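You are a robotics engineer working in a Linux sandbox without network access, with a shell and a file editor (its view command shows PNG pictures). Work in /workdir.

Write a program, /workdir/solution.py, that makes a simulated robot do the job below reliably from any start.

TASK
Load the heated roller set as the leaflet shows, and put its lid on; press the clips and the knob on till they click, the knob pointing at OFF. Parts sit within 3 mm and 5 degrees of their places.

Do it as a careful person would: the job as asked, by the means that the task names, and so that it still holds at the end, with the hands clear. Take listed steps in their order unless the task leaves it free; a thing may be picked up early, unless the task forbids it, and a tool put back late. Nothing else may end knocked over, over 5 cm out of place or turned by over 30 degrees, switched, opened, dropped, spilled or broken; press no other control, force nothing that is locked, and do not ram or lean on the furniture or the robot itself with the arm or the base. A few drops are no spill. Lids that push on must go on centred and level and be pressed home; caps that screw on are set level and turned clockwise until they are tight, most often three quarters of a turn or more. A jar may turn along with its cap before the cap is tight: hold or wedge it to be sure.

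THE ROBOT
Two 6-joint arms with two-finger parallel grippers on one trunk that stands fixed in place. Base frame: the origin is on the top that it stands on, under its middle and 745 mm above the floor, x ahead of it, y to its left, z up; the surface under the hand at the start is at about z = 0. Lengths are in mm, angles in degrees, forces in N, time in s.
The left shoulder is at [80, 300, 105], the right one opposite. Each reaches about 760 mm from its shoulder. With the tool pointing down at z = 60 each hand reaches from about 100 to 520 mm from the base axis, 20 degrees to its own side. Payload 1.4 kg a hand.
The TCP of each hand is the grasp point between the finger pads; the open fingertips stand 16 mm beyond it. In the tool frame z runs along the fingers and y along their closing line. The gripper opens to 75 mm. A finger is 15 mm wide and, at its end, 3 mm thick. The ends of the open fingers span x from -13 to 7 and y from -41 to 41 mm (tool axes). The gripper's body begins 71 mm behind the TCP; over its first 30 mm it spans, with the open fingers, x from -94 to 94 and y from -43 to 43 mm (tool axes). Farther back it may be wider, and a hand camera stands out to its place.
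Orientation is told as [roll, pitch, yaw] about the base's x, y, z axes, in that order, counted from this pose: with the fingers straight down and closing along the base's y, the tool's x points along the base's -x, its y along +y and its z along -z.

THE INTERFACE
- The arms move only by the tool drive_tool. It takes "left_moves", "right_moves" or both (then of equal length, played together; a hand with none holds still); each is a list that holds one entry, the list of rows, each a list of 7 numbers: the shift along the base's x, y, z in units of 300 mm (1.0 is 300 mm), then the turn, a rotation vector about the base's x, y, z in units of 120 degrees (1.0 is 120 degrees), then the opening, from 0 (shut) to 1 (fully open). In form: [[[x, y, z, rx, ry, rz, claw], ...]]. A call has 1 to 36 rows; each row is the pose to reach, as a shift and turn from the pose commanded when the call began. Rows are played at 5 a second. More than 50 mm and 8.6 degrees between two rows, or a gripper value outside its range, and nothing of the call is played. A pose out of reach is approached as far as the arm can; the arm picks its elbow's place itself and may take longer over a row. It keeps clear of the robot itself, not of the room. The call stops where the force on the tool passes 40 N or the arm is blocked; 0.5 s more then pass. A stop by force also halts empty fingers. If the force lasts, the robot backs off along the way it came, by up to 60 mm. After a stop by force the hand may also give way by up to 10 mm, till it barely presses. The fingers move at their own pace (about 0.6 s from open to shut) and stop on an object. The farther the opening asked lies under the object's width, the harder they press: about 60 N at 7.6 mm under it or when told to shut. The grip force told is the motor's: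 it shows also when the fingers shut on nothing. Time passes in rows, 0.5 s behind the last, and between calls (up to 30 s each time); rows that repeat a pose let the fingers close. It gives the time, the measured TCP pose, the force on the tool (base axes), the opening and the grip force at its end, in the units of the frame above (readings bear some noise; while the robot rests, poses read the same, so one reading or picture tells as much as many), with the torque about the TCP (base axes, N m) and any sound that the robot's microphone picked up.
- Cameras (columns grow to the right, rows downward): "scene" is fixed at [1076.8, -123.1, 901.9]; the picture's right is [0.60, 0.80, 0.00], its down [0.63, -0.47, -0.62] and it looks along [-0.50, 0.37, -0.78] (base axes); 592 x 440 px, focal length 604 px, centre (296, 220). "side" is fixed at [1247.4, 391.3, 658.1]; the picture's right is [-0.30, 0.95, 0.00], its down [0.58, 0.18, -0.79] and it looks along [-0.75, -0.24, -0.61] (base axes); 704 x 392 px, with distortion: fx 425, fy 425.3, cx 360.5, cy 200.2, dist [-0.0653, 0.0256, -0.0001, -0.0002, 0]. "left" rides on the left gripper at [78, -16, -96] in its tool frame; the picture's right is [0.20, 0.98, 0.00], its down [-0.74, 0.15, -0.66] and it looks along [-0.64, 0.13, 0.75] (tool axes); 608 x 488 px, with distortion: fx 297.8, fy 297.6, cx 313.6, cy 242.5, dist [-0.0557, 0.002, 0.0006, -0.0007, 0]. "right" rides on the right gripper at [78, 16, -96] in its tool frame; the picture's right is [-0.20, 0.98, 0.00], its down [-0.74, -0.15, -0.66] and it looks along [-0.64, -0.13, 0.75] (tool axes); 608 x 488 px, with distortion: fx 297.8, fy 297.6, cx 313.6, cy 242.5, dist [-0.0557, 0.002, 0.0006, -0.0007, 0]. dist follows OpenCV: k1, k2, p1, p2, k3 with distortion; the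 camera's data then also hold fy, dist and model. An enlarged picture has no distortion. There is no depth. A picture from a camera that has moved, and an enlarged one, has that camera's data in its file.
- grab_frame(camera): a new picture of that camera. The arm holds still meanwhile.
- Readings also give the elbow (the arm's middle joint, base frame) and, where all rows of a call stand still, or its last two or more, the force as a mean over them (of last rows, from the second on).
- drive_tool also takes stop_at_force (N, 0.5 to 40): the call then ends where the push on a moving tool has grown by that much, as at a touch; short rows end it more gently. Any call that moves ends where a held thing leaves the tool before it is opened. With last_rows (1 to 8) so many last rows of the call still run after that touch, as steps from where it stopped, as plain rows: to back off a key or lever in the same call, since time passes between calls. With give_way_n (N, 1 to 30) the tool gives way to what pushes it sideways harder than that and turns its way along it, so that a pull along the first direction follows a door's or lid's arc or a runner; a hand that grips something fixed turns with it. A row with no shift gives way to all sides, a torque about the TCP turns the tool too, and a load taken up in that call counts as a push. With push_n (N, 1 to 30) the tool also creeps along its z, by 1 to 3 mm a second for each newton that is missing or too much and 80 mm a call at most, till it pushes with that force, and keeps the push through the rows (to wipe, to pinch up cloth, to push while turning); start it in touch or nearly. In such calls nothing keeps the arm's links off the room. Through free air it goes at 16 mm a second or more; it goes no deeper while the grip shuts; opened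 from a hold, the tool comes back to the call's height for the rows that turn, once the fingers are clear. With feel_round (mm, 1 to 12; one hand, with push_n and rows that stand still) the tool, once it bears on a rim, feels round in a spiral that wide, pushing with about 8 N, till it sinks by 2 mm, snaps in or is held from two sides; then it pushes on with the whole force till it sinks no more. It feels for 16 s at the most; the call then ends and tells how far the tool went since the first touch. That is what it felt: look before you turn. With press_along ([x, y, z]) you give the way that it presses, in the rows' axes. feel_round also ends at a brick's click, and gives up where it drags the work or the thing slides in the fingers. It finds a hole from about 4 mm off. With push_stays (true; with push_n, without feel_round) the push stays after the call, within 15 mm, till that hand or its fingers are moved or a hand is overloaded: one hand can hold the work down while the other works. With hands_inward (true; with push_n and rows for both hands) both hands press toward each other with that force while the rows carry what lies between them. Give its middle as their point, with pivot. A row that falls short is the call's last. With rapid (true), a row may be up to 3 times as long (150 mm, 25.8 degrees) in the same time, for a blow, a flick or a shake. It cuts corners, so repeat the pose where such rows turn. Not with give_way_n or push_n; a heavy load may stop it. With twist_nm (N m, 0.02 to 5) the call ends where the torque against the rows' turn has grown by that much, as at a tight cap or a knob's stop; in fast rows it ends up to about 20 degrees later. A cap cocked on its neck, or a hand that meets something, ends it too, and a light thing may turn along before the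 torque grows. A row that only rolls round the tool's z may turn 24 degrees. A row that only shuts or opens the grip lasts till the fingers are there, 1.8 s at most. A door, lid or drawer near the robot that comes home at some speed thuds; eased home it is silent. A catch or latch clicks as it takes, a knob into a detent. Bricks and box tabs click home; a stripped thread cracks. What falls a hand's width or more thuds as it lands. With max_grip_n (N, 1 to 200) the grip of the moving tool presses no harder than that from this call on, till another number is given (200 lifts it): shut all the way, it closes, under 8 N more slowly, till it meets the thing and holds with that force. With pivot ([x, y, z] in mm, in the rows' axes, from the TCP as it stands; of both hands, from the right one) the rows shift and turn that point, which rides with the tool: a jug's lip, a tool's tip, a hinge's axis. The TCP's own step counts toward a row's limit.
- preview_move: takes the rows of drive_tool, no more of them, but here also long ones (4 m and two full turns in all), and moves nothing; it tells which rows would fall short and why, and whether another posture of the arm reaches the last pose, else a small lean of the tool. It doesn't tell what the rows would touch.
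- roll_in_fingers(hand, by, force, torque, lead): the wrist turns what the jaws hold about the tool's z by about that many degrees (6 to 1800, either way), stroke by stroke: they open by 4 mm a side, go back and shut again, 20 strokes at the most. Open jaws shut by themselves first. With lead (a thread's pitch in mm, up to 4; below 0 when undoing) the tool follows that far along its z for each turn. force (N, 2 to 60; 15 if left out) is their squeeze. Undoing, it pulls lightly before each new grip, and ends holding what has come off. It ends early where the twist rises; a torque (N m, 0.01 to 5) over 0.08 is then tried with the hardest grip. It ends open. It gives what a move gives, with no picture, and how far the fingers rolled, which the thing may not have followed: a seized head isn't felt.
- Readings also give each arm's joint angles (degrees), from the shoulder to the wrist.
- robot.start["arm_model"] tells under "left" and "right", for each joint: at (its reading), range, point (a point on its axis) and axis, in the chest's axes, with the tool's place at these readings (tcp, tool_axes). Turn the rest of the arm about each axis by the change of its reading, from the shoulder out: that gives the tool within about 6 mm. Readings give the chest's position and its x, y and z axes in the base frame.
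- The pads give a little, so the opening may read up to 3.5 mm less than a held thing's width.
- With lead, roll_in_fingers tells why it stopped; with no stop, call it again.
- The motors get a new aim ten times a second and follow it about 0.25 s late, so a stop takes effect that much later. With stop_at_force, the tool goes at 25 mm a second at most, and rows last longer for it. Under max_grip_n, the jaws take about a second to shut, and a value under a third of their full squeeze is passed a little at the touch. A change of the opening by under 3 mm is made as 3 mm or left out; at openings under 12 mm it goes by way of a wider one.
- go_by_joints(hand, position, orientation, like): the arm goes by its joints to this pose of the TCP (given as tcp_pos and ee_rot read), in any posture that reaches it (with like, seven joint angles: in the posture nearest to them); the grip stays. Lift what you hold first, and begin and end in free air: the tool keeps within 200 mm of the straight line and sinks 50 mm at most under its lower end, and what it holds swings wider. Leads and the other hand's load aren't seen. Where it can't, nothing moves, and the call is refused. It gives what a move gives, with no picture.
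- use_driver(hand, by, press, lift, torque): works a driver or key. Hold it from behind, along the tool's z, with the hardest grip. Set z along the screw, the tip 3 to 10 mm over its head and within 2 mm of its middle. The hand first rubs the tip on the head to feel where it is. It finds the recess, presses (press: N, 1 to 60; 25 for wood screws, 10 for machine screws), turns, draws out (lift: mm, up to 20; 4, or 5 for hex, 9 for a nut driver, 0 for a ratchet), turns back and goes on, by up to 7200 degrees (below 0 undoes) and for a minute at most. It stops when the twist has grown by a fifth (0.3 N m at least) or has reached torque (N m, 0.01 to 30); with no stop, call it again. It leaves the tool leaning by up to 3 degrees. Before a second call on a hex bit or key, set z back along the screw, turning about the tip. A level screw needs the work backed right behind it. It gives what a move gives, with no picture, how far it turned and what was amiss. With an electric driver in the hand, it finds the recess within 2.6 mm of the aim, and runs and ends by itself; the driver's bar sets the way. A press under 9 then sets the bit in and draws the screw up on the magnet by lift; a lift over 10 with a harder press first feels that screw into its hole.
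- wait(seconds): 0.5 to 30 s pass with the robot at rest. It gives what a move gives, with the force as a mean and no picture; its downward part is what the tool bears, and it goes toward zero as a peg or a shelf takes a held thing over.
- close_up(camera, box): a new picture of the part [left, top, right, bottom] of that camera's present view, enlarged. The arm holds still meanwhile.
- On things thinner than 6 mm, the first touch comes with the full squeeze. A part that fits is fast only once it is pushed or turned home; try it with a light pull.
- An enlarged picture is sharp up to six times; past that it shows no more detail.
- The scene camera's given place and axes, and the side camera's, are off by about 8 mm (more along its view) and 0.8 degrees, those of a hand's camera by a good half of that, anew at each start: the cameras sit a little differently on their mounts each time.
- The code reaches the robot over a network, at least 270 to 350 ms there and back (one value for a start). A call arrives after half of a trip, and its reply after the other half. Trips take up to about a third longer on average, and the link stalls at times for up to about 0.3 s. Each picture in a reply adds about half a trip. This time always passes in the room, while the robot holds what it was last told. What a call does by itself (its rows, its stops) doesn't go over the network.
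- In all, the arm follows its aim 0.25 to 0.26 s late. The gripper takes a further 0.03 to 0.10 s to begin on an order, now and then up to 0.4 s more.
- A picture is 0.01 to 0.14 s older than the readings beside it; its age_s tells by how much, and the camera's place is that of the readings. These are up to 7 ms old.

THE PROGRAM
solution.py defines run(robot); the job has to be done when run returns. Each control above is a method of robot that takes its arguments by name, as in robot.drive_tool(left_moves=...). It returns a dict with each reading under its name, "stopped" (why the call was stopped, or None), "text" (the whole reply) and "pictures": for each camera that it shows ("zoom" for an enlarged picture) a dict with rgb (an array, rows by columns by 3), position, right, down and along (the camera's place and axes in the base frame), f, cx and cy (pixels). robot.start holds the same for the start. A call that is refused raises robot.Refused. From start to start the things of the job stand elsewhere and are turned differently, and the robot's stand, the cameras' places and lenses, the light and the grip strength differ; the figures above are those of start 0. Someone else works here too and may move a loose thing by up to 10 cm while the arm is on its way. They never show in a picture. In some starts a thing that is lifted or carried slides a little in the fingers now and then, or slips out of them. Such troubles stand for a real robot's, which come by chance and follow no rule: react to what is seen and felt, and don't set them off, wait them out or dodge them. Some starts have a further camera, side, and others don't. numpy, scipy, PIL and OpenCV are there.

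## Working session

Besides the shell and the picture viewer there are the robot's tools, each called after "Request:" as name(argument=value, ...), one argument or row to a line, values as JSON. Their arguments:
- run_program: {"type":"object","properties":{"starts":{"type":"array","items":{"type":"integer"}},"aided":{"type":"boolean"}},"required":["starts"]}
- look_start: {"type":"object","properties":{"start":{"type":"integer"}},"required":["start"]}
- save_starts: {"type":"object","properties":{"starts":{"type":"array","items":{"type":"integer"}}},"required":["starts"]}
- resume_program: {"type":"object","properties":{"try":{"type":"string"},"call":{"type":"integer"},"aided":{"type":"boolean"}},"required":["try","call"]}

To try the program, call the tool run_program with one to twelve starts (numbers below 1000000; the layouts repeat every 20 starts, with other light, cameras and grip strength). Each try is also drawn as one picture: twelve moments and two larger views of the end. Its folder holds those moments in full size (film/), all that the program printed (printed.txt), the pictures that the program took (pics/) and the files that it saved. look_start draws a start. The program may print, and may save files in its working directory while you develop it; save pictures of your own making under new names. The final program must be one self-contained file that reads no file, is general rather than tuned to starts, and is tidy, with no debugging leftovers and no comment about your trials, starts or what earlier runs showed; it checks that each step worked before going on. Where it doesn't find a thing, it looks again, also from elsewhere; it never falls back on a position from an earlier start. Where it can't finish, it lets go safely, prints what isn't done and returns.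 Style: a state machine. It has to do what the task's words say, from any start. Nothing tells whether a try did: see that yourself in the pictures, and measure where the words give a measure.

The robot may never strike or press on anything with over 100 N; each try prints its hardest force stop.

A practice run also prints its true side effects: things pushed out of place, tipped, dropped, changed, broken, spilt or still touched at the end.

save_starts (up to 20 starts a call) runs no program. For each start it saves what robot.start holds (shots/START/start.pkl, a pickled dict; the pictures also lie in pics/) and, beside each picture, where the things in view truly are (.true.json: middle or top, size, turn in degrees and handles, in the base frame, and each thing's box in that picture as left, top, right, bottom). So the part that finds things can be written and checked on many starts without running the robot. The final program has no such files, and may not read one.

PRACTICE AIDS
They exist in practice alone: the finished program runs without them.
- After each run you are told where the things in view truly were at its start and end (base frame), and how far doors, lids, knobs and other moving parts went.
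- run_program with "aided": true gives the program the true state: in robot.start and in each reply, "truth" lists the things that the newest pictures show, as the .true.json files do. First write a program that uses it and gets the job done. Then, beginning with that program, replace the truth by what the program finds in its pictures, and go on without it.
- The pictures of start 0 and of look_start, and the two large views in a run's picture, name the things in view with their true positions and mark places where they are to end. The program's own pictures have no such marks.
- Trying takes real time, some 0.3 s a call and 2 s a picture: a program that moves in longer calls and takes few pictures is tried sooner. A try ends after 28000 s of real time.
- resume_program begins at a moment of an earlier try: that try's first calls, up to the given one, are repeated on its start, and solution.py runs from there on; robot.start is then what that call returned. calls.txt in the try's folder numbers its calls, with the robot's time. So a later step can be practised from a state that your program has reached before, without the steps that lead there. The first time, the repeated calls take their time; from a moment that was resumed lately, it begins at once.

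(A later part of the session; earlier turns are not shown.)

```bash
cd /workdir && cat src/p5_calibration.py src/p6_pilot.py
```

```text
class Calibration:
    """A Kalman filter for how the true hand, its camera and the heater lie to the readings.

    Each joint is off by a constant, bends under its load and has play. The camera sits
    askew on its mount, the stand sags, and a small rest of error drifts as the arm travels.
    """

    OFFSET, FLEX, PLAY, MOUNT, DRIFT = (slice(k, k + 6) for k in range(0, 30, 6))
    STAND, HEATER = slice(30, 33), slice(33, 36)
    PLAY_TORQUE = np.repeat([0.5, 0.2], 3)
    DRIFT_SIZE = np.repeat([0.45, 0.07], 3)

    def __init__(self, kin, start, heater):
        self.kin, self.heater = kin, heater
        model, picture = start["arm_model"]["left"], start["pictures"]["left"]
        tool_axes = np.array(model["tool_axes"])
        self.mount_place = tool_axes @ (picture["position"] - np.array(start["left_tcp_pos"]))
        self.mount_axes = tool_axes @ self.camera_axes(picture)
        self.x = np.r_[np.zeros(6), 0.025, 0.04, 0.025, 0.23, 0.33, 0.15,
                       0.17, 0.03, 0, 0.1, 0.2, 0.14, np.zeros(12), 0.1, -0.7, -3, 0, 0, 0]
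        self.cov = np.diag(np.r_[0.1, 0.6, 0.8, 2.8, 2.8, 2.8, 0.03, 0.02, 0.02, 0.05, 0.08, 0.05,
                                 np.full(6, 0.05), 3, 3, 3, 0.4, 0.4, 0.4, self.DRIFT_SIZE,
                                 0.3, 0.4, 7, 50, 50, 5] ** 2)
        along_view = np.r_[9 * self.mount_axes[:, 2], 0, 0, 0]
        self.cov[self.MOUNT, self.MOUNT] += np.outer(along_view, along_view)
        self.last_q = None

    @staticmethod
    def camera_axes(picture):
        return np.array([picture["right"], picture["down"], picture["along"]], float).T

    def reported_tool(self, picture):
        """The tool pose that the robot read when it took a picture."""
        axes = self.camera_axes(picture) @ self.mount_axes.T
        return np.array(picture["position"]) - axes @ self.mount_place, axes

    def joint_error(self, load):
        return (self.x[self.OFFSET] + self.x[self.FLEX] * load
                + self.x[self.PLAY] * np.tanh(load / self.PLAY_TORQUE))

    def stand(self):
        """The turn and shift from the arm's own frame to the world."""
        lean_x, lean_y, height = self.x[self.STAND]
        axes = spin([lean_x, lean_y, 0])
        return axes, self.kin.base - axes @ self.kin.base + height * Z

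    def tool(self, q, load=None):
        """The true tool pose at joint readings; without a load the arm is taken as at ease."""
        load = self.kin.weight(q) if load is None else load
        place, axes = self.kin.pose(q + self.joint_error(load))
        lean, shift = self.stand()
        drift = self.x[self.DRIFT]
        return Pose(place @ lean.T + shift + drift[:3], spin(drift[3:]) @ lean @ axes)

    def solve(self, pose):
        """The joint readings for true tool poses, and by how much each is out of reach."""
        lean, shift = self.stand()
        drift = self.x[self.DRIFT]
        true, short = self.kin.solve((pose.place - shift - drift[:3]) @ lean,
                                     (spin(drift[3:]) @ lean).T @ pose.axes, margin=4)
        q = true - self.joint_error(self.kin.weight(true))
        kept = np.clip(q, *(self.kin.limits + [2, -2]).T)
        return kept, short + abs(q - kept).max(-1)

    def camera(self, tool):
        mount = self.x[self.MOUNT]
        return tool @ Pose(self.mount_place + mount[:3], spin(mount[3:]) @ self.mount_axes)

    def place_view(self, view):
        view.tool = self.tool(view.q, view.load)
        camera = self.camera(view.tool)
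        view.place, view.axes = camera.place, camera.axes
        x, y, heading = self.x[self.HEATER]
        self.heater.place, self.heater.axes = np.array([x, y, 0]), turn(2, heading)

    def travel(self, q):
        """Lets the drift fade and renew itself with the way gone since the last picture."""
        if self.last_q is not None:
            keep = np.ones(len(self.x))
            keep[self.DRIFT] = np.exp(-0.1 - norm(q - self.last_q) / 15)
            self.x, self.cov = self.x * keep, self.cov * np.outer(keep, keep)
            self.cov[self.DRIFT, self.DRIFT] += np.diag((1 - keep[self.DRIFT] ** 2)
                                                        * self.DRIFT_SIZE ** 2)
        self.doubt_heater(0.1)
        self.last_q = q

    def shift_heater(self, shift):
        self.x[self.HEATER][:2] += shift[:2]
        self.heater.place = self.heater.place + shift * [1, 1, 0]
        self.doubt_heater(4)

    def doubt_heater(self, mm):
        self.cov[self.HEATER, self.HEATER] += np.diag([1, 1, 0.1]) * mm ** 2

    def motion(self, view):
        """How the state moves the camera against the heater: its shift, then its turn."""
        def about(axis, point):
            return np.r_[np.radians(np.cross(axis, view.place - point)), axis]

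        joints = self.kin.jacobian(view.q + self.joint_error(view.load), view.place)
        rest = [*np.eye(6)[:3], *(about(axis, view.tool.place) for axis in (X, Y, Z)),
                about(X, self.kin.base), about(Y, self.kin.base), np.eye(6)[2],
                *-np.eye(6)[:2], -about(Z, self.heater.place)]
        return np.hstack([joints, joints * view.load,
                          joints * np.tanh(view.load / self.PLAY_TORQUE),
                          np.kron(np.eye(2), view.tool.axes), np.transpose(rest)])

    def update(self, view, things, start=None, widest=12):
        """Fits the state to the heater's edges; tells whether they fit."""
        before, doubt = self.x.copy(), np.linalg.inv(self.cov)
        self.x = before.copy() if start is None else start.copy()
        self.place_view(view)
        cov, fitting = self.cov, 0
        for limit in (widest, 6, 3, 2):
            edges, slack = landmarks(self.heater, view, things)
            used = (edges[:, 9] != ANY) | (limit < 4)
            sighting = Sighting(view, self.heater, edges[used], limit, slack[used])
            if sighting.sought < 20 or len(sighting.points) < 15:
                break
            for _ in range(3):
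                miss, twists, weights = sighting.misses(view.place)
                rows = -twists @ self.motion(view)
                cov = np.linalg.inv(doubt + rows.T * weights @ rows)
                self.x = before + cov @ rows.T * weights @ (rows @ (self.x - before) - miss)
                self.place_view(view)
            close = abs(miss) < 1 + 1.3 * sighting.slack * norm(twists[:, :3])
            fitting = close.sum() / sighting.sought * (limit == 2)
        change = self.x - before
        view.report = (len(edges), round(fitting, 2), round(change @ doubt @ change, 1))
        veiled = any(isinstance(thing, Lid) and thing.place[2] > 2 * MAT for thing in things)
        if fitting < (0.35 if veiled else 0.5) or change @ doubt @ change > 25:
            self.x = before
            self.place_view(view)
            return False
        self.cov = cov
        return True


def landmarks(heater, view, things):
    """The edges in sight of the heater and its rollers, and how many mm each may be off."""
    rollers = [thing for thing in things if isinstance(thing, Roller) and thing.carrier is heater]
    for roller in rollers:
        roller.move_to(heater @ roller.hold)
    edges = heater.seen_edges(view, things)
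    own = len(edges)
    for roller in rollers:
        if norm(roller.middle - view.place) < roller.RANGE:
            more = roller.world_edges(view)[::2]
            edges = np.vstack([edges, more[roller.stands_out(more, view, things)]])
    return edges, np.where(np.arange(len(edges)) < own, 0.15, 0.5)


def find_heater(view, filled):
    """The heater's rough pose (x, y, heading), and how well it fits.

    It goes by the colours of the rings, and of the rollers' tops on the posts that are filled.
    """
    cell, margin, best = 4.0, 45, (-np.inf, None)
    span = np.arange(-90, 91) * cell
    middle = view.place + 200 * view.axes[:, 2] * [1, 1, 0]
    grid = np.dstack(np.meshgrid(middle[0] + span, middle[1] + span, indexing="ij"))
    blobs = []
    for level in (Heater.DECK, Heater.DECK + Roller.HEIGHT):
        pixels = view.pixels(np.insert(grid, 2, level, axis=2))
        seen = view.sample(view.colours * view.free[..., None], pixels)
        blobs.append(np.pad(cv2.blur(seen, (7, 7)) - cv2.blur(seen, (15, 15)),
                            [(margin, margin), (margin, margin), (0, 0)]))
    middle_post = Heater.POSTS.mean((0, 1))
    for scale, heading in product((0.88, 1, 1.14), range(-180, 180, 5)):
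        offsets = (Heater.POSTS - middle_post) @ turn(2, heading).T * scale / cell
        score = sum(blobs[full][i:i + len(span), j:j + len(span), size] for size in range(3)
                    for (i, j, _), full in zip(margin + np.round(offsets[size]).astype(int),
                                               filled[size])) / 12
        if score.max() > best[0]:
            spot = grid.reshape(-1, 2)[score.argmax()] - (turn(2, heading) @ middle_post)[:2]
            best = (score.max(), np.r_[spot, heading])
    return best


def align_colours(calibration, view, things):
    """A state near the present one at which the colours lie inside the landmarks' edges."""
    edges = landmarks(calibration.heater, view, things)[0]
    edges = edges[edges[:, 9] <= TEAL]
    if len(edges) < 30:
        return None
    edges = edges[::1 + len(edges) // 150]
    levers = np.vstack([edges[:, :3] + step * edges[:, 6:9] for step in (-4, 4)]) - view.place
    sizes, signs = np.tile(edges[:, 9].astype(int), 2), np.repeat([1, -0.7], len(edges))
    motion = calibration.motion(view)
    spread = motion @ calibration.cov @ motion.T
    root = np.linalg.cholesky(spread)
    colours = cv2.GaussianBlur(view.colours * view.free[..., None], (0, 0), 2)
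    random, mean, cov = np.random.default_rng(0), np.zeros(6), np.eye(6)
    for count in (900, 500, 300, 200, 200, 200, 200, 200):
        draws = random.multivariate_normal(mean, cov, count)
        twists = (draws @ root.T)[:, None]
        moved = levers - twists[..., :3] - np.cross(np.radians(twists[..., 3:]), levers)
        values = view.sample(colours, view.pixels(view.place + moved))
        values = values[:, np.arange(len(sizes)), sizes]
        kept = draws[np.argsort(0.5 * (draws ** 2).sum(1) - values @ signs)[:20]]
        mean, cov = kept.mean(0), 1.3 * np.cov(kept.T) + 0.001 * np.eye(6)
    return calibration.x + calibration.cov @ motion.T @ np.linalg.solve(spread, root @ mean)


class Hand(Pose):
    """The gripper's shape in tool axes, and its true pose."""

    # Sections through a finger: z, least x, greatest x, thickness.
    FINGER = np.array([[16, -5, 5, 3], [11, -9, 6, 4], [6, -13, 6.5, 5.2], [-4, -22, 8, 7.7],
                       [-15, -31, 9.5, 10.5], [-28, -41, 11, 14], [-42, -52, 13, 17.5],
                       [-62, -90, 16, 23]])
    TIP = 16.0
    LENS, CAMERA = np.array([-0.64, 0.13, 0.75]), np.array([86, -17.5, -105])

    def finger(self, opening, side):
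        return np.array([[[x, side * (opening / 2 + y), z] for y in (0, thickness)
                          for x in np.linspace(least, most, 4)]
                         for z, least, most, thickness in self.FINGER])

    def outlines(self, opening):
        """Convex bodies that hide the scene from the hand's camera."""
        fingers = [self.finger(opening, side) for side in (-1, 1)]
        body = np.array(list(product((-90, 18), (-62, 62), (-60, -90))))
        pieces = [finger[span] for finger in fingers for span in (slice(0, 4), slice(3, 8))]
        return [self.world(piece.reshape(-1, 3)) for piece in pieces + [body]]

    def spheres(self, opening):
        """Middles, radii, and how much a millimetre of room counts at each."""
        fingers = np.concatenate([self.finger(opening, side) for side in (-1, 1)], 1)
        body = product(np.linspace(-90, 12, 5), np.linspace(-40, 40, 5), (-70, -100))
        cube = np.array(list(product((-11, 0, 11), repeat=3))) @ turn(1, -40).T
        stalk = np.linspace([-5, 0, -125], self.CAMERA, 7)
        groups = [(fingers[:5].reshape(-1, 3), 0, 4), (fingers[5:].reshape(-1, 3), 0, 1),
                  (list(body), 4, 1), (self.CAMERA + cube, 4, 1), (stalk, 7, 1),
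                  ([[-44, 0, -125]], 32, 1), ([[-44, 0, -166]], 36, 1)]
        return np.array([[*middle, radius, worth] for middles, radius, worth in groups
                         for middle in middles])


class Pilot:
    """Moves the hand among the things in true poses, and looks at them."""

    ROOM_WANTED = 15.0
    JOINT_SETS = np.array(list(product((0, 1), repeat=6)))

    def __init__(self, robot):
        self.robot, self.arm, self.hand, self.heater = robot, Arm(robot), Hand(), Heater()
        self.kin = self.arm.kin
        self.calibration = Calibration(self.kin, robot.start, self.heater)
        self.bench = Thing([box((-500, 1500), (-900, 900), (-100, MAT)),
                            box((-200, 75), (-300, 300), (0, 110)), cylinder(0, 0, 55, (0, 900)),
                            cylinder(*self.kin.base[:2], 76, (0, 150))])
        self.leaflet = Thing([box((-185, 260), (-400, -120), (0, 110)),
                              box((-185, 260), (-400, -160), (110, 350))])
        self.leaflet.attach(self.heater)
        self.things = []
        self.sync()

    @property
    def held(self):
        return [thing for thing in self.things if thing.carrier is self.hand]

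    def sync(self):
        """Brings the hand and all that is carried up to date."""
        self.hand.move_to(self.calibration.tool(self.arm.q, self.arm.load()))
        for thing in self.things + [self.leaflet]:
            if thing.carrier:
                thing.move_to(thing.carrier @ thing.hold)

    def picture(self, point=None, half=0):
        """The whole view of the hand's camera, or so many mm round a point, enlarged."""
        lens = self.robot.start["pictures"]["left"]
        size = np.array(lens["rgb"].shape[1::-1])
        middle = span = size / 2
        if half:
            x, y, depth = self.calibration.camera(self.hand).local(point)
            span = span * np.clip(lens["f"] * half / depth / span[1], 0.2, 1)
            middle = np.array([lens["cx"], lens["cy"]]) + lens["f"] * np.array([x, y]) / depth
            middle = np.clip(middle, span, size - span)
        frame = np.r_[middle - span, middle + span].astype(int).tolist()
        picture = self.robot.close_up(camera="left", box=frame)["pictures"]["zoom"]
        self.arm.q = self.arm.sharpen(self.arm.q, *self.calibration.reported_tool(picture), 0.05)
        view = View(picture, self.arm.q, self.arm.load(), self.arm.width)
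        self.calibration.travel(view.q)
        self.place_view(view)
        return view

    def place_view(self, view):
        self.calibration.place_view(view)
        self.sync()
        view.mask(self.hand.outlines(view.width))

    def look(self):
        """Takes a picture and, where it shows the heater, corrects the calibration by it."""
        view, calibration = self.picture(), self.calibration
        view.heater_due = len(landmarks(self.heater, view, self.things)[0]) > 70
        view.heater_seen = calibration.update(view, self.things, widest=8)
        if view.heater_due and not view.heater_seen:
            view.heater_seen = self.refit(view, 4, farthest=10)
        self.place_view(view)
        return view

    def refit(self, view, doubt, farthest=np.inf):
        """Fits the heater anew, as if it might have shifted by some mm; tells whether it fits."""
        calibration = self.calibration
        state, cov, before = calibration.x.copy(), calibration.cov.copy(), self.heater.place
        calibration.doubt_heater(doubt)
        fits = calibration.update(view, self.things, align_colours(calibration, view, self.things))
        fits = fits and norm(self.heater.place - before) < farthest
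        if not fits:
            calibration.x, calibration.cov = state, cov
        self.place_view(view)
        return fits

    def shape(self, q, opening, loaded):
        """The spheres of the hand, the forearm and, if loaded, what is held, at joint angles."""
        spheres = self.hand.spheres(opening)
        for thing in self.held if loaded else []:
            skin = thing.hold.world(thing.skin)
            spheres = np.vstack([spheres, np.c_[skin, np.tile([0, 1.5], (len(skin), 1))]])
        tool = self.calibration.tool(q)
        middles = tool.place[:, None] + spheres[:, :3] @ np.swapaxes(tool.axes, 1, 2)
        joints, lines = self.kin.chain(q)[:2]
        motor = joints[:, 4:5] + 45 * lines[:, 4:5]
        forearm = np.linspace(joints[:, 3], joints[:, 2], 4, axis=1)
        return (np.concatenate([middles, motor, forearm], 1),
                np.r_[spheres[:, 3], 34, 42, 36, 36, 45], np.r_[spheres[:, 4], np.ones(5)])

    def room(self, q, opening=None, loaded=True):
        """How far the hand keeps from everything at each row of joint angles, 30 at the most."""
        middles, radii, worth = self.shape(q, self.arm.width if opening is None else opening, loaded)
        shoulder, elbow = np.moveaxis(self.kin.chain(q)[0][:, None, 1:3], 2, 0)
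        along = ((middles - shoulder) * (elbow - shoulder)).sum(-1) / self.kin.links[0] ** 2
        gaps = norm(middles - shoulder - np.clip(along, 0, 1)[..., None] * (elbow - shoulder)) - 35
        gaps[:, -4:] = 80
        for thing in [self.bench, self.leaflet] + self.things:
            if thing.carrier is not self.hand:
                local = thing.local(middles)
                outside = np.maximum(thing.bounds[0] - local, local - thing.bounds[1]).max(-1)
                near = outside < radii + 30 / worth
                gaps[near] = np.minimum(gaps[near], distances(local[near], thing.solids))
        return np.minimum(((gaps - radii) * worth).min(1), 30)

    def ease(self, q):
        """How comfortable postures are: nothing for a straight wrist and a bent elbow."""
        return -(0.05 * abs(q[..., 4] - 90) + 0.03 * abs(q[..., 5])
                 + 0.5 * np.maximum(0, 48 - q[..., 2]))

    def rate(self, poses, rise, opening, loaded=False):
        """Scores poses that the hand comes down to from a rise above; below 0 is no good."""
        (low, short), (high, high_short) = (self.calibration.solve(poses + up * Z)
                                            for up in (0, rise))
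        fine = (np.maximum(short, high_short) < 0.1) & (np.minimum(low, high)[..., 2] > 34)
        scores = np.full(fine.shape, -100.0)
        if fine.any():
            room = np.minimum(*(self.room(q[fine], opening, loaded) for q in (low, high)))
            comfort = np.minimum(self.ease(low[fine]), self.ease(high[fine]))
            scores[fine] = np.where(room > 4, np.minimum(room, 22) + 30 + comfort, room - 5)
        return scores

    def drive(self, rows, push=0 * Z, learn=False):
        stopped = self.arm.follow(rows, push, learn)
        self.sync()
        if stopped:
            raise Interrupted(f"the arm was stopped: {stopped}")

    def raised(self, q, level):
        """A path up from q, till the hand and what it holds are above a level.

        It is straight, unless that is out of reach; then the arm rises by its shoulder.
        """
        middles, radii, _ = self.shape(q[None], self.arm.width, True)
        rises = np.linspace(0, max(0, level - (middles[0, :, 2] - radii).min()), 8)[:, None]
        path = self.calibration.solve(self.calibration.tool(q) + rises * Z)[0]
        return path if path[-1, 2] > 26 else q - rises / 10 * SHOULDER

    def rise(self, level, speed=14):
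        self.drive(self.arm.paced(self.raised(self.arm.q, level), speed))

    def is_clear(self, path):
        """Whether a path has the room wanted, or gains it quickly from its ends."""
        room = self.room(path)
        gone = np.r_[0, np.cumsum(norm(np.diff(self.kin.pose(path)[0], axis=0)))]
        wanted = np.minimum(np.minimum(room[0] + 0.4 * gone, room[-1] + 0.4 * (gone[-1] - gone)),
                            self.ROOM_WANTED)
        return (room > wanted - 1).all()

    def travel(self, goal):
        """Goes to joint angles: up as far as needed, across, and down."""
        if not self.arm.aim_known:
            self.rise(135)
            self.arm.anchor(self.arm.q)
        home = self.calibration.solve(Pose(self.kin.base + [310, -70, 250], hand_axes(-13, 35)))[0]
        for by_home, level in product((0, 1), (0, 65, 95, 135, 175)):
            up, down = self.raised(self.arm.q, level), self.raised(goal, level)[::-1]
            stops = [up[-1]] + [home] * by_home + [down[0]]
            across = np.vstack([np.linspace(a, b, int(abs(b - a).max() / 3) + 3)
                                for a, b in zip(stops, stops[1:])])
            upright = all(self.room(leg).min() > min(self.room(leg[[end]])[0], 5) - 2
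                          for leg, end in ((up, 0), (down, -1)))
            if upright and self.is_clear(across):
                rows = [self.arm.paced(leg, speed, ease=True)
                        for leg, speed in ((up, 25), (across, 40), (down, 22))
                        if abs(leg[-1] - leg[0]).max() > 0.3]
                return self.drive(np.vstack(rows + [goal]), learn=not self.arm.payload)
        raise Interrupted("there is no clear way")

    def go(self, pose):
        self.travel(self.calibration.solve(pose)[0])

    def slide(self, pose, speed=12, push=0 * Z):
        """Goes straight to a pose."""
        now, shares = self.calibration.tool(self.arm.q), np.linspace(0, 1, 8)[:, None]
        swings = Rotation.from_rotvec(shares * spin_of(pose.axes @ now.axes.T), degrees=True)
        line = Pose(now.place + shares * (pose.place - now.place), swings.as_matrix() @ now.axes)
        self.drive(self.arm.paced(self.calibration.solve(line)[0], speed, ease=True), push)

    def settle(self, pose, point=0 * Z, within=0.6, tries=5, lever=0.35):
        """Brings a point on the tool to its place for a pose, by as few joints as will do.

        Gives by how much it is still off.
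        """
        care = np.array([1, 1, 0.35, 0.35, 0.35, lever])

        def miss(now):
            return care * np.r_[pose.world(point) - now.world(point),
                                spin_of(pose.axes @ now.axes.T)]

        for left in range(tries, -1, -1):
            off = norm(miss(self.hand)[[0, 1, 2, 5]])
            if off < within or not left:
                return off
            now = self.calibration.tool(self.arm.q)
            true = self.arm.q + self.calibration.joint_error(self.kin.weight(self.arm.q))
            moves = care[:, None] * self.kin.jacobian(true, now.world(point))
            moves = moves * self.JOINT_SETS[:, None]
            back = np.swapaxes(moves, 1, 2)
            steps = np.linalg.solve(back @ moves + 0.1 * np.eye(6), back @ miss(now)[:, None])
            scatter = norm(norm(back) * self.arm.SCATTER)
            costs = (norm(miss(now) - (moves @ steps)[..., 0]) ** 2 + 0.3 * scatter ** 2
                     + 0.1 * norm(steps[..., 0]) ** 2)
            self.drive([self.arm.q + steps[costs[1:].argmin() + 1, :, 0]], learn=tries > 1)

    def drag(self, shift):
        """Draws what the fingers hold over the bench, pulling as hard as it takes."""
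        start, way, force = self.hand + 0, shift / norm(shift), 9.0
        for _ in range(16):
            gone = (self.hand.place - start.place) @ way
            step = min(10, norm(shift) - gone)
            if step < 2.5 or force > 26:
                break
            self.slide(start + (gone + step) * way, speed=4, push=force * way)
            force += 0.3 * (gone + step - (self.hand.place - start.place) @ way)
        self.drive([self.arm.q])

    def sink(self):
        """Goes down till what is held rests on something."""
        start = self.hand + 0
        for depth in range(10, int(start.place[2]), 10):
            self.slide(start + -depth * Z, speed=6)
            if self.hand.place[2] > start.place[2] - depth + 7:
                break

    def grip(self, opening):
        self.arm.grip(opening)
        self.sync()

    def look_at(self, target, heading, lean, distance=230):
        """Looks at a point, as nearly from a heading, lean and distance as reach and room allow."""
        changes = np.array(list(product(range(-60, 61, 15), range(-24, 41, 8), (-40, 0, 40, 90))))
        axes = hand_axes(heading + changes[:, 0], lean + changes[:, 1])
        sight = turn(1, 20) @ self.hand.LENS
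        spots = self.calibration.mount_place + (distance + changes[:, 2:]) * sight
        q, short = self.calibration.solve(Pose(target - (axes @ spots[..., None])[..., 0], axes))
        order = [i for i in np.argsort(norm(changes / [20, 8, 45])) if short[i] < 0.1]
        for first in range(0, len(order), 30):
            batch = q[order[first:first + 30]]
            roomy = batch[self.room(batch) > 22]
            if len(roomy):
                self.travel(roomy[0])
                break
        return self.look()
```

```bash
cd /workdir && sed -n 1,330p src/p7_task.py
```

```text
class Job:
    """One part to be put on its seat, which is given in the heater's axes."""

    def __init__(self, make, seat):
        self.make, self.seat = make, Pose(seat)
        self.name = make().name
        self.effort = self.misses = 0


class Loader:
    """The state machine. Each state is a method that returns the next one.

    find_heater -> calibrate -> search, and then for each part:
    choose -> approach -> grasp -> carry -> align -> insert -> release -> (press ->) verify.
    A part that cannot go on as it is held goes from carry to set_down and back to choose.
    A far lid goes from choose by stretch and move_heater to grasp, and ends in check_lid.
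    A state that is interrupted is followed by recover.
    """

    MAX_EFFORT, TROUBLE_EFFORT = 160, 10
    # Where the camera looks for parts: x, y, heading, lean, distance.
    SPOTS = [(480, 280, -70, 10, 230), (630, 280, -55, 30, 230), (800, 180, -20, 32, 440),
             (320, 240, -70, 0, 230), (240, 240, -90, 0, 230), (240, 110, -90, 0, 230),
             (330, 110, -70, 0, 230), (450, 40, -40, 20, 230)]

    def __init__(self, robot):
        self.pilot = Pilot(robot)
        self.arm, self.hand, self.heater = self.pilot.arm, self.pilot.hand, self.pilot.heater
        self.things = self.pilot.things
        self.jobs = ([Job(partial(Roller, size), post) for size in range(3)
                      for post in Heater.POSTS[size][::-1]]
                     + [Job(Clip, slot) for slot in Heater.SLOTS]
                     + [Job(Knob, Heater.SPINDLE), Job(Lid, Heater.LID_SEAT)])
        self.part = self.grasp_pose = None
        self.calibrated = False
        self.searches = self.spin = self.gap = self.pull = self.pulled = 0

    @property
    def job(self):
        return self.jobs[0]

    @property
    def seat(self):
        return self.heater @ self.job.seat

    @property
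    def offset(self):
        """Where the part is, from its seat."""
        return self.seat.local(self.part.place)

    def loose(self, name=None):
        return [thing for thing in self.things if isinstance(thing, Part) and not thing.carrier
                and name in (None, thing.name)]

    def run(self, state):
        while self.jobs and self.job.effort < self.MAX_EFFORT:
            self.job.effort += 1
            state = self.attempt(state)
        if self.pilot.held:
            self.attempt(self.set_down)
        if self.pilot.held:
            self.attempt(self.put_down)
        self.attempt(self.withdraw)
        if self.jobs:
            print("Not done:", ", ".join(job.name for job in self.jobs))

    def attempt(self, state):
        try:
            return state()
        except (Interrupted, self.pilot.robot.Refused, ValueError, cv2.error) as trouble:
            print(f"{state.__name__}: {trouble}")
            for job in self.jobs[:1]:
                job.effort += self.TROUBLE_EFFORT
            lost = isinstance(trouble, HeaterLost) or not self.calibrated
            return self.find_heater if lost else self.recover

    # Finding things

    def find_heater(self):
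        pilot, calibration = self.pilot, self.pilot.calibration
        seated = [thing.hold.place for thing in self.things if thing.carrier is self.heater]
        filled = [[int(any(norm(post - place) < 1 for place in seated)) for post in row]
                  for row in Heater.POSTS]
        for heading, reach in ((-20, 400), (-20, 340), (5, 400), (-45, 400), (-20, 460)):
            place = pilot.kin.base + turn(2, heading) @ [reach, 0, 240 if seated else 190]
            pilot.go(Pose(place, hand_axes(heading, 22)))
            view, before = pilot.picture(), calibration.x.copy()
            score, calibration.x[calibration.HEATER] = find_heater(view, filled)
            pilot.place_view(view)
            if score > 0.15 and pilot.refit(view, 30):
                if self.heater not in self.things:
                    self.things.append(self.heater)
                return self.recover if self.calibrated else self.calibrate
            calibration.x = before
            pilot.place_view(view)
        raise HeaterLost("the heater is not to be seen")

    def calibrate(self):
        """Looks at the posts from all sides, which shows how hand and camera truly lie."""
        for x, heading, lean, distance in (
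                (20, -40, 20, 260), (0, -85, 15, 240), (60, -30, 45, 280), (90, -10, 55, 230),
                (0, 10, 25, 250), (-30, 40, 15, 230), (-70, -10, 5, 230)):
            view = self.pilot.look_at(self.heater.world([x, 0, 50]), heading, lean, distance)
            self.mind_heater(view)
        self.calibrated = True
        return self.search

    def mind_heater(self, view):
        """Looks at the heater from above if a view should have shown it and did not."""
        if view.heater_due and not view.heater_seen:
            self.check_heater()

    def check_heater(self):
        if not self.pilot.look_at(self.heater.world([10, 0, 50]), -22, 18, 260).heater_seen:
            raise HeaterLost("the heater is not where it was")

    def search(self):
        """Looks over the bench till it has seen all the parts that are still to go on."""
        spots = self.SPOTS
        if self.part:
            spots = sorted(spots, key=lambda spot: norm(self.part.place[:2] - spot[:2]))
        swing = (0, 35, -30)[self.searches % 3]
        self.searches += 1
        for x, y, heading, lean, distance in spots:
            view = self.pilot.look_at(np.array([x, y, 30]), heading + swing, lean + abs(swing) / 3,
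                                      distance)
            self.review(view)
            for job in {job.name: job for job in self.missing()}.values():
                self.discover(view, job.make, range(120, 921, 40), range(-40, 381, 40), [MAT])
            self.mind_heater(view)
            if not self.missing():
                break
        if self.job.make is Lid and self.missing():
            x, y, z = self.seat.place
            view = self.pilot.look_at(self.seat.place + 60 * Z, swing - 20, 20, 330)
            self.discover(view, Lid, [x], [y], [z, z + Roller.HEIGHT])
        if not self.loose(self.job.name):
            raise Interrupted(f"no {self.job.name} was found")
        return self.choose

    def missing(self):
        return [job for job in self.jobs
                if len(self.loose(job.name)) < sum(other.name == job.name for other in self.jobs)]

    def discover(self, view, make, *grid):
        """Adds the parts of one kind that a view shows standing near the places of a grid."""
        probe, found, tiles = make(), [], np.array(list(product(*grid)))
        reach = np.minimum(probe.RANGE, 4 * (view.place[2] - tiles[:, 2] - probe.bounds[1, 2]))
        near = norm(tiles - view.place) < reach
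        for tile in tiles[near & view.shows(tiles + probe.bounds.mean(0))]:
            if probe.hunt(view, tile, 20, probe.CELL, probe.TURN_STEP) > 0.2:
                found.append((probe.refine(view, probe.place), probe + 0))
        for _, pose in sorted(found, key=lambda item: -item[0]):
            part = make()
            part.move_to(pose)
            if all(thing.distances(part.world(part.skin)).min() > -3 for thing in self.things):
                fitting, in_sight = part.fit([view], self.things, reach=0.75 * part.CELL)
                if fitting > 0.7 and in_sight > 0.6:
                    self.things.append(part)

    def locate(self, view, part):
        """Fits a loose part; tells whether it is there, or None if it is hidden."""
        before, standing = part + 0, part.axes[2, 2] > 0.99
        if standing:
            height = MAT if part.place[2] < MAT + 6 else part.place[2]
            part.move_to(Pose([*part.place[:2], height], turn(2, bearing(part.axes[:, 0]))))
        foot = part.place
        fitting, in_sight = part.fit([view], self.things)
        if standing and fitting < 0.85 and in_sight > 0.6:
            first = part + 0
            part.refine(view, foot)
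            rival = part.fit([view], self.things)
            if rival[0] > max(fitting + 0.1, 0.68) and rival[1] > 0.6:
                return True
            part.move_to(first)
        if fitting > 0.55 and in_sight > 0.35:
            return True
        part.move_to(before)
        return False if in_sight > 0.7 and fitting < 0.35 else None

    def review(self, view):
        """Forgets the loose parts that are no longer where they were; tells whether all are."""
        gone = [part for part in self.loose() if norm(part.place - view.place) < part.RANGE - 90
                and self.locate(view, part) is False]
        for part in gone:
            self.things.remove(part)
        return not gone

    def forget(self, why):
        """Drops the part from what is known, so that it is searched for."""
        if self.part in self.things:
            self.things.remove(self.part)
        raise Interrupted(f"the {self.part.name} {why}")

    def confirm(self, view):
        """Makes sure that a view shows the part and its neighbours where they were."""
        if not self.review(view):
            raise Interrupted("things are not where they were")
        if not self.locate(view, self.part):
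            self.forget("is not where it was")

    # Fetching a part

    def putting_scores(self, part):
        """How well each of a part's grasps does at the seat, in the best of its like turns."""
        grasps, spins, _ = part.grasps()
        before = part + 0
        part.move_to(self.seat + -200 * Z)
        scores = self.pilot.rate((self.seat + part.DEPTHS[1] * Z) @ grasps,
                                 part.HOVER + 5 - part.DEPTHS[1], part.width + part.RELEASE)
        part.move_to(before)
        alike = (spins[0][:, None] - spins[0]) % part.SYMMETRY == 0
        return np.where(alike, scores[:, None], -100).max(-1)

    def best_grasp(self, part, putting, gap=16):
        """The score and pose of the best grasp among those with a putting score."""
        grasps, _, drawbacks = part.grasps()
        usable = putting > 0
        grasps = grasps[usable]
        taking = self.pilot.rate(part @ grasps, 38, part.width + gap)
        if not (taking > 0).any():
            return 0, None
        eyes = (part @ grasps + 15 * Z).world(self.pilot.calibration.mount_place)
        hidden = np.any([shaded(other.local(eyes * 0 + part.middle), other.local(eyes),
                                other.solids, 6) for other in self.things if other is not part], 0)
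        scores = (taking > 0) * (80 + taking + (putting - drawbacks)[usable] - 10 * hidden)
        return scores.max(), grasps[scores.argmax()]

    def choose(self):
        """Picks the part and the grasp that leave most room where it lies and where it goes.

        A part that sits badly on the heater comes first.
        """
        parts = self.loose(self.job.name)
        if not parts:
            return self.search
        parts = [part for part in parts if part.place[2] > Heater.DECK - 10] or parts
        direct = self.putting_scores(parts[0])
        for self.gap, putting in product((16, 8), (direct, np.ones_like(direct))):
            choices = [(*self.best_grasp(part, putting, self.gap), part) for part in parts]
            score, self.grasp_pose, self.part = max(choices, key=lambda choice: choice[0])
            if score:
                return self.approach
        if isinstance(self.part, Lid):
            return self.stretch
        self.forget("is out of reach")

    def approach(self):
        pilot, part, planned = self.pilot, self.part, self.part + 0
        self.arm.opening = part.width + self.gap
        pilot.go(part @ self.grasp_pose + 38 * Z)
        self.confirm(pilot.look())
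        change = planned.inverse() @ part
        if norm(change.place) > 6 or norm(spin_of(change.axes)) > 8:
            return self.choose
        if self.gap < 16:
            pilot.settle(part @ self.grasp_pose + 28 * Z, within=1, tries=3)
        pilot.slide(part @ self.grasp_pose)
        if not self.review(pilot.look()):
            raise Interrupted("things are not where they were")
        return self.grasp

    def plan_pinch(self, pull_cost):
        """How far to pull the heater out of the camera's way, and how to pinch the far lid."""
        pilot, lid = self.pilot, self.part
        lean, roll, depth, drop = np.array(list(product(
            range(56, 89, 2), (0, -8, -16, -24), np.arange(7, -11, -1.5), (2.5, 4.5)))).T
        axes = hand_axes(bearing(lid.place - pilot.kin.base), lean, roll)
        poses = Pose(lid.world((lid.HEAD - drop[:, None]) * Z)
                     + (depth[:, None] - Hand.TIP) * axes[..., 2], axes)
        q, short = pilot.calibration.solve(poses)
        merit = (np.interp(depth, (-10, -4, 0, 4, 7), (-36, -14, -5, -0.5, 0)) + drop
                 + 0.25 * roll - 0.1 * lean + 0.2 * np.minimum(q[:, 2], 36))
        fine = np.flatnonzero(short < 0.1)
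        fine = fine[np.argsort(-merit[fine])[:250]]
        home, plans = self.heater + 0, []
        for pull in (0, 10, 20, 28, 34, 40, 46, 54, 66, 80) if len(fine) else ():
            self.heater.move_to(home @ Pose(-pull * X))
            pilot.sync()
            room = pilot.room(q[fine], lid.width + 16)
            scores = (merit[fine] + np.interp(room, (-20, 0, 3, 8), (-100, -8, -2, 0))
                      - 0.06 * pull - pull_cost * (pull > 0) - 5 * (self.pulled + pull > 46))
            if room[scores.argmax()] > -3:
                pick = fine[scores.argmax()]
                plans.append((scores.max(), pull, poses[pick], (lean[pick], roll[pick], depth[pick], drop[pick], room[scores.argmax()])))
        self.heater.move_to(home)
        pilot.sync()
        if not plans:
            self.forget("is out of reach")
        print("stretch", norm((lid.place - pilot.kin.base)[:2]), *max(plans, key=lambda plan: plan[0])[1::2])
        return max(plans, key=lambda plan: plan[0])[1:3]

    def stretch(self):
        """Reaches for a far lid with the fingertips; the camera then hangs before its side."""
        pilot, lid = self.pilot, self.part
        self.confirm(pilot.look_at(lid.middle, -20, 40, 340))
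        self.pull, pose = self.plan_pinch(6 if self.pulled else 1)
        if self.pull:
            self.pull = max(self.pull, 44 - self.pulled)
            return self.move_heater
        self.arm.opening = lid.width + 16
        pilot.travel(pilot.calibration.solve(pose)[0] - 18 * SHOULDER + 38 * WRIST)
        self.confirm(pilot.look())
        self.pull, pose = self.plan_pinch(6)
        if self.pull:
            return self.move_heater
        above = pilot.calibration.solve(pose)[0] - 1.7 * SHOULDER
        pilot.travel(above)
        pilot.settle(pilot.calibration.tool(above), within=2, tries=2)
        pilot.slide(pose, speed=8)
        self.grasp_pose = lid.inverse() @ pose
        return self.grasp

    def move_heater(self):
        """Draws the heater toward the robot by the nearest roller on its middle line."""
        pilot, handle = self.pilot, Roller(PINK)
        leans = np.arange(40, 69, 4)
        handle.move_to(self.heater @ Pose(Heater.POSTS[PINK, 0]))
        poses = handle @ Pose(np.tile(handle.GRASP - 3 * Z, (len(leans), 1)), hand_axes(0, leans))
        self.arm.opening = handle.width + 14
        scores = pilot.rate(poses, 36, self.arm.opening)
        grip = handle.inverse() @ poses[(scores + 0.5 * leans).argmax()]
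        pilot.go(handle @ grip + 36 * Z)
        self.mind_heater(pilot.look())
        pose = self.heater @ Pose(Heater.POSTS[PINK, 0]) @ grip
        pilot.go(pose)
        pilot.settle(pose, within=1.2, tries=2)
        pilot.grip(0)
```

```bash
cd /workdir && sed -n 331,610p src/p7_task.py; cat exp/log.py
```

```text
        start, before = self.hand.place, self.heater.place
        try:
            pilot.drag(-self.pull * self.heater.axes[:, 0])
        finally:
            pilot.calibration.shift_heater(self.hand.place - start)
            pilot.sync()
            pilot.grip(handle.width + 14)
        pilot.rise(135)
        self.check_heater()
        self.pulled += norm(self.heater.place - before)
        return self.choose

    def grasp(self):
        pilot, part = self.pilot, self.part
        pilot.settle(part @ self.grasp_pose, within=1.3, tries=3)
        pilot.grip(0)
        if not part.width - 9 < self.arm.width < part.width + 4:
            raise Interrupted(f"the fingers did not close on the {part.name}")
        part.squeeze(self.hand)
        self.arm.payload = part.weight
        pilot.slide(self.hand + 25 * Z)
        return self.carry

    def check_hold(self, view):
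        """Measures how the part lies between the fingers, taking it as unmoved if that fits."""
        part, best = self.part, 0.4
        if self.arm.width < part.width - 9:
            raise Interrupted(f"the {part.name} slipped out")
        if part.bounds[1, 2] < 40:
            view = self.pilot.picture(part.middle, 28)
        before, found = part + 0, None
        for spread, reach in (([1.5, 0.7, 1.5, 0.6, 1.2, part.TWIST], 3),
                              ([6, 1.5, 6, 1, 10, 3 * part.TWIST], 10)):
            fitting, _ = part.fit([view], self.things, np.array(spread), self.hand.axes, reach)
            if fitting > best + 0.15:
                best, found = fitting, part + 0
            part.move_to(before)
        if found:
            part.move_to(found)
            part.attach(self.hand)
        elif not isinstance(part, Lid):
            raise Interrupted(f"the {part.name} is not between the fingers as it should be")

    def rests(self):
        """Where the part may be set down: the lid across the rollers, all else on the bench."""
        if isinstance(self.part, Lid):
            place = Heater.LID_SEAT + [0, -6, Roller.HEIGHT]
            return self.heater @ Pose([place, place], turn(2, [90, -90]))
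        spots = np.array(list(product(range(215, 381, 33), range(50, 300, 33), range(0, 360, 20))))
        return Pose(spots * [1, 1, 0] + MAT * Z, turn(2, spots[:, 2]))

    def set_down(self):
        """Puts the part down near the robot, to take it anew from there."""
        pilot, part, rests = self.pilot, self.part, self.rests()
        scores = pilot.rate(rests @ part.hold.inverse() + 14 * Z, 30, part.width + 16, loaded=True)
        putting, held = self.putting_scores(part), part + 0
        for i in np.argsort(-scores)[:(scores > 0).sum()]:
            part.move_to(rests[i])
            score = self.best_grasp(part, putting)[0]
            part.move_to(held)
            if score:
                return self.lower(rests[i])
        raise Interrupted(f"there is no room to set the {part.name} down")

    def lower(self, rest):
        pilot, part = self.pilot, self.part
        pose = rest @ part.hold.inverse()
        pilot.go(pose + 20 * Z)
        pilot.settle(pose + 10 * Z, part.hold.place, 2, 2, part.LEVER)
        pilot.slide(pose + -1 * Z, speed=6)
        self.let_go(16)
        part.move_to(Pose([*part.place[:2], rest.place[2]], turn(2, bearing(part.axes[:, 0]))))
        self.back_off()
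        self.review(pilot.look_at(part.middle, bearing(part.place - pilot.kin.base), 0, 280))
        return self.choose

    def let_go(self, gap):
        if self.arm.payload:
            self.arm.payload = 0.0
            self.pilot.drive([self.arm.q])
        self.part.attach(None)
        self.pilot.grip(self.arm.width + gap + 1.5)

    def back_off(self):
        self.pilot.rise(self.part.place[2] + self.part.bounds[1, 2] + 15)

    # Putting it on

    def tool_for(self, height, spin_by=None):
        """The tool pose that holds the part upright at a height over its seat.

        After each miss it lies a little farther aside, on a spiral.
        """
        axes = turn(2, self.spin if spin_by is None else spin_by)
        aside = 1.1 * np.sqrt(self.job.misses % 9) * turn(2, 137.5 * self.job.misses) @ X
        return self.seat @ Pose(aside + height * Z, axes) @ self.part.hold.inverse()

    def settle_at(self, height, within, tries):
        part = self.part
        return self.pilot.settle(self.tool_for(height), part.hold.place, within, tries, part.LEVER)

    def carry(self):
        pilot, part = self.pilot, self.part
        spins = np.arange(0, 360, part.SYMMETRY)
        scores = pilot.rate(self.tool_for(part.DEPTHS[1], spins), part.HOVER - part.DEPTHS[1],
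                            part.width + part.RELEASE)
        if scores.max() < 0:
            return self.set_down
        self.spin = spins[scores.argmax()]
        if not isinstance(part, Lid):
            over = self.tool_for(part.HOVER + 16)
            back = over.axes[:, 2] * [1, 1, 0]
            pilot.go(over + -100 * back * norm(back))
            view = pilot.look()
            self.check_hold(view)
            self.mind_heater(view)
        return self.align

    def align(self):
        pilot, part = self.pilot, self.part
        pilot.go(self.tool_for(part.HOVER))
        self.check_hold(pilot.look())
        for height in part.STOPS:
            self.settle_at(self.offset[2] - 4, 2, 2)
            pilot.slide(self.tool_for(height))
            if self.offset[2] > height + 9:
                return self.release
            self.check_hold(pilot.look())
        if self.settle_at(part.ENTRY + 3.5, 0.45 + 0.45 * part.LEVER, 5) > 2 + 2 * part.LEVER:
            raise Interrupted("the hand does not come to its place")
        return self.insert

    def insert(self):
        pilot, part = self.pilot, self.part
        self.arm.clicked = False
        heights = np.arange(part.DEPTHS[0], part.DEPTHS[1] + 1, 2.0)
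        roomy = pilot.rate(self.tool_for(0) + heights[:, None] * Z, 0, part.width + part.RELEASE)
        self.settle_at(part.ENTRY - 5, 0, 1)
        pilot.slide(self.tool_for(min(heights[roomy > 0], default=heights[-1])), speed=8)
        pilot.calibration.doubt_heater(0.3)
        print("inserted", self.offset, min(heights[roomy > 0], default=heights[-1]))
        if isinstance(part, Lid):
            return self.release
        if self.offset[2] > part.ENGAGED or norm(self.offset[:2]) > 9:
            self.job.misses += 1
            pilot.slide(self.hand + (part.HOVER - self.offset[2]) * Z)
            if self.job.misses % 3 == 0:
                self.check_heater()
                return self.carry
            return self.align
        if isinstance(part, Knob):
            self.push_home(self.hand + (1 - self.offset[2]) * Z)
        return self.release

    def push_home(self, pose):
        """Presses toward a pose, harder and harder and rocking at last, till it clicks."""
        for force, rock in ((12, 0), (22, 0), (31, 0), (38, 0), (38, 2), (38, -2), (43, 0)):
            q = self.pilot.calibration.solve(pose @ Pose(axes=turn(1, rock)))[0]
            if self.arm.clicked or self.arm.follow([q], -force * Z):
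                break
            self.pilot.sync(); print('pushed', force, self.arm.force, self.hand.place - pose.place, self.arm.clicked)
        self.pilot.drive([self.arm.q])

    def release(self):
        part = self.part
        self.let_go(part.RELEASE)
        if isinstance(part, Lid):
            self.back_off()
            return self.check_lid
        part.move_to(self.seat)
        part.attach(self.heater)
        self.back_off()
        return self.press if part.CLICKS and not self.arm.clicked else self.verify

    def press(self):
        """Takes the part anew, with the hand nearly upright, and presses it home."""
        pilot, part = self.pilot, self.part
        self.arm.opening = part.width + 6
        pilot.go(self.seat @ part.PRESS + 22 * Z)
        pilot.look()
        if not self.is_seated(pilot.picture(part.middle, 35), 6):
            return self.verify
        pose = self.seat @ part.PRESS
        pilot.settle(pose + 15 * Z, within=0.9, tries=3)
        pilot.slide(pose, speed=6)
        if self.hand.place[2] > pose.place[2] + 7:
            raise Interrupted(f"a finger landed on the {part.name}")
        pilot.grip(0)
        if abs(self.arm.width - part.width) > 5:
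            raise Interrupted(f"the fingers did not close on the {part.name}")
        self.push_home(pose)
        if not self.arm.clicked:
            raise Interrupted(f"the {part.name} did not click")
        return self.release

    def is_seated(self, view, within=4):
        """Whether a view shows the part on its seat, give or take some mm."""
        part = self.part
        part.move_to(self.seat)
        fitting, in_sight = part.fit([view], self.things, np.array([1.5, 1.5, 4, 1.5, 1.5, 3]))
        swing = norm(spin_of(self.seat.axes.T @ part.axes))
        print("seated", part.name, round(fitting, 2), round(in_sight, 2), self.offset, spin_of(self.seat.axes.T @ part.axes))
        return fitting > 0.55 and in_sight > 0.3 and abs(self.offset).max() < within and swing < 8

    def verify(self):
        """Looks whether the part sits on its seat; one that sits askew is taken anew."""
        pilot, part, views = self.pilot, self.part, []
        for heading in (None, -50, 10, -20):
            pilot.sync()
            view = pilot.look() if heading is None else pilot.look_at(part.middle, heading, 20, 180)
            views.append(pilot.picture(part.middle, 28) if isinstance(part, Knob) else view)
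            if self.is_seated(views[-1], 4 if self.arm.clicked or not part.CLICKS else 6):
                return self.press if part.CLICKS and not self.arm.clicked else self.next_job
        part.attach(None)
        for rise in (0, 10, 20):
            part.move_to(self.seat + rise * Z)
            fitting, in_sight = part.fit(views[1:], self.things, np.array([5, 5, 6, 10, 10, 10]),
                                         reach=10)
            if fitting > 0.7 and in_sight > 0.8:
                return self.choose
        self.forget("is not on its seat")

    def check_lid(self):
        """Measures from two sides how the lid sits; unless it sits well it is taken anew."""
        pilot, lid = self.pilot, self.part
        views = [pilot.look_at(self.seat.place + 50 * Z, heading, 15, 300) for heading in (-70, 20)]
        for view in views:
            self.locate(view, lid)
        fitting, _ = lid.fit(views, self.things, np.array([4, 4, 4, 2, 2, 3]))
        print("lid", fitting, self.offset, spin_of(self.seat.axes.T @ lid.axes))
        if fitting < 0.55:
            self.forget("is not where it was let go")
        if self.offset[2] > 2.2 or lid.axes[2, 2] < np.cos(np.radians(1.5)):
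            return self.choose
        lid.move_to(Pose([*lid.place[:2], Heater.DECK], turn(2, bearing(lid.axes[:, 0]))))
        lid.fit(views, self.things, np.array([3, 3, 0.5, 0.15, 0.15, 2]))
        print("lid level", self.offset, spin_of(self.seat.axes.T @ lid.axes))
        if norm(self.offset[:2]) > (2 if self.job.effort < self.MAX_EFFORT / 2 else 2.8):
            return self.choose
        return self.next_job

    def next_job(self):
        self.jobs.pop(0)
        self.part = None
        return self.choose

    # Troubles and the end

    def recover(self):
        pilot, part = self.pilot, self.part
        if pilot.held and self.arm.width > part.width - 9:
            pilot.rise(130)
            return self.carry
        if pilot.held:
            self.things.remove(part)
        self.arm.payload = 0.0
        pilot.grip(max(self.arm.opening, self.arm.width + 6))
        pilot.rise(135)
        return self.verify if part in self.things and part.carrier else self.search

    def put_down(self):
        self.pilot.sink()
        self.let_go(16)

    def withdraw(self):
        self.pilot.grip(max(self.arm.opening, self.arm.width + 6))
        self.pilot.rise(170)
        self.pilot.go(Pose(self.pilot.kin.base + [300, 0, 220], hand_axes(-10, 15)))


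def run(robot):
    loader = Loader(robot)
    loader.run(loader.find_heater)


import pickle, time, traceback, io, os, glob
np.set_printoptions(precision=1, suppress=True, linewidth=200, legacy='1.25')
RESUME = None
import builtins
def print(*a, flush=True):
    with open('trace.txt', 'a') as f: builtins.print(*a, file=f)
    if 'Sim' in globals(): builtins.print(*a, flush=True)
class Logged:
    def __init__(s, robot, first=0):
        s.r = robot; s.start = robot.start; s.Refused = robot.Refused; s.time = 0; s.states = {}
        s.log = [dict(call='none')] * first + [dict({k: v for k, v in robot.start.items() if k != 'pictures'}, call='start')]
    def __getattr__(s, name):
        def call(**k):
            r = getattr(s.r, name)(**k)
            d = {a: b for a, b in r.items() if a != 'pictures'}; d['call'] = name; d['args'] = k
            s.log.append(d); s.time = r.get('time', s.time)
            if r.get('stopped'): print('STOPPED', len(s.log) - 1, r['stopped'])
            if r.get('heard'): print('SOUND', len(s.log) - 1, r['heard'])
            return r
        return call
    def save(s): pickle.dump(s.log, open('log.pkl', 'wb')); pickle.dump(s.states, open('states.pkl', 'wb'))
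class Pick(pickle.Pickler):
    def persistent_id(s, o):
        if isinstance(o, Logged): return 'robot'
        if isinstance(o, type) and globals().get(o.__name__) is o and o.__module__ == Loader.__module__: return o.__name__
def freeze(o):
    b = io.BytesIO(); Pick(b).dump(o); return b.getvalue()
def thaw(b, robot):
    u = pickle.Unpickler(io.BytesIO(b)); u.persistent_load = lambda k: robot if k == 'robot' else globals()[k]; return u.load()
QUIET = ('grasp', 'release', 'insert', 'approach')
def traced(robot, cls):
    import inspect
    for name in [n for n, f in vars(cls).items() if n in STATES]:
        def wrapped(self, f=getattr(cls, name), name=name):
            k = len(robot.log) - 1; robot.states[k, name] = freeze(self)
            print('[%d %.0fs] %s' % (k, robot.time, name), flush=True); return f(self)
        wrapped.__name__ = name; setattr(cls, name, wrapped)
STATES = 'find_heater calibrate search choose stretch move_heater approach grasp set_down carry align insert release verify recover press check_lid withdraw put_down'.split()
TROUBLES = []
_int = Interrupted.__init__
def init_(self, why): TROUBLES.append(why[:44]); _int(self, why)
Interrupted.__init__ = init_
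_attempt = Loader.attempt
def attempt(self, state):
    def inner():
        try: return state()
        except Interrupted: raise
        except Exception as e: TROUBLES.append('EXC ' + repr(e)[:60]); print(traceback.format_exc()); raise
    inner.__name__ = state.__name__
    return _attempt(self, inner)
Loader.attempt = attempt
_fit = Part.fit
def fit(self, view, *a, **k):
    b = self.place.copy(); r = _fit(self, view, *a, **k)
    if self.carrier or (r[0] < .6 and r[1] > .35 and self in a[0]): print('    fit', self.name, self.place, '%.2f %.2f' % r, 'moved', self.place - b)
    return r
Part.fit = fit
_look = Pilot.look
def look(self):
    v = _look(self); print('  look #%d' % (len(self.robot.log) - 1), 'due' * int(v.heater_due), 'seen' * int(v.heater_seen), *map(float, v.report), 'at', self.hand.place, 'lean %.0f' % np.degrees(np.arccos(-self.hand.axes[2, 2])), 'heading %.0f' % bearing(self.hand.axes[:, 2]))
    self.robot.log[-1].update(q=v.q, load=v.load, width=v.width, x=self.calibration.x.copy(), cov=self.calibration.cov.astype(np.float32), things=[(type(t).__name__, getattr(t, 'colour', 0), t.place.copy(), t.axes.copy(), type(t.carrier).__name__) for t in self.things])
    return v
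Pilot.look = look
def truth(robot, word, low=-99):
    for d in robot.log[::-1]:
        if 'truth' in d: return [(t['centre'], t['yaw'], t['tilt']) for t in d['truth'] if word in t['name'] and t['centre'][2] > low]
def script(loader, state): loader.run(getattr(loader, state))
def run(robot):
    try:
        if RESUME:
            name, call, state = RESUME; first = pickle.load(open('/workdir/shots/%s/start.pkl' % 15, 'rb'))
            robot = Logged(robot, call); robot.start = dict(first, **{k: v for k, v in robot.start.items() if k != 'pictures'})
            loader = thaw(pickle.load(open('/workdir/runs/%s/states.pkl' % name, 'rb'))[call, state], robot); traced(robot, Loader)
            script(loader, state)
        else:
            robot = Logged(robot); traced(robot, Loader); loader = Loader(robot); loader.run(loader.find_heater); TROUBLES.append('left %d' % len(loader.jobs))
    except Exception: print(traceback.format_exc()); builtins.print(traceback.format_exc()[-300:])
    finally: robot.save(); builtins.print('t', robot.time, 'troubles', TROUBLES)
```

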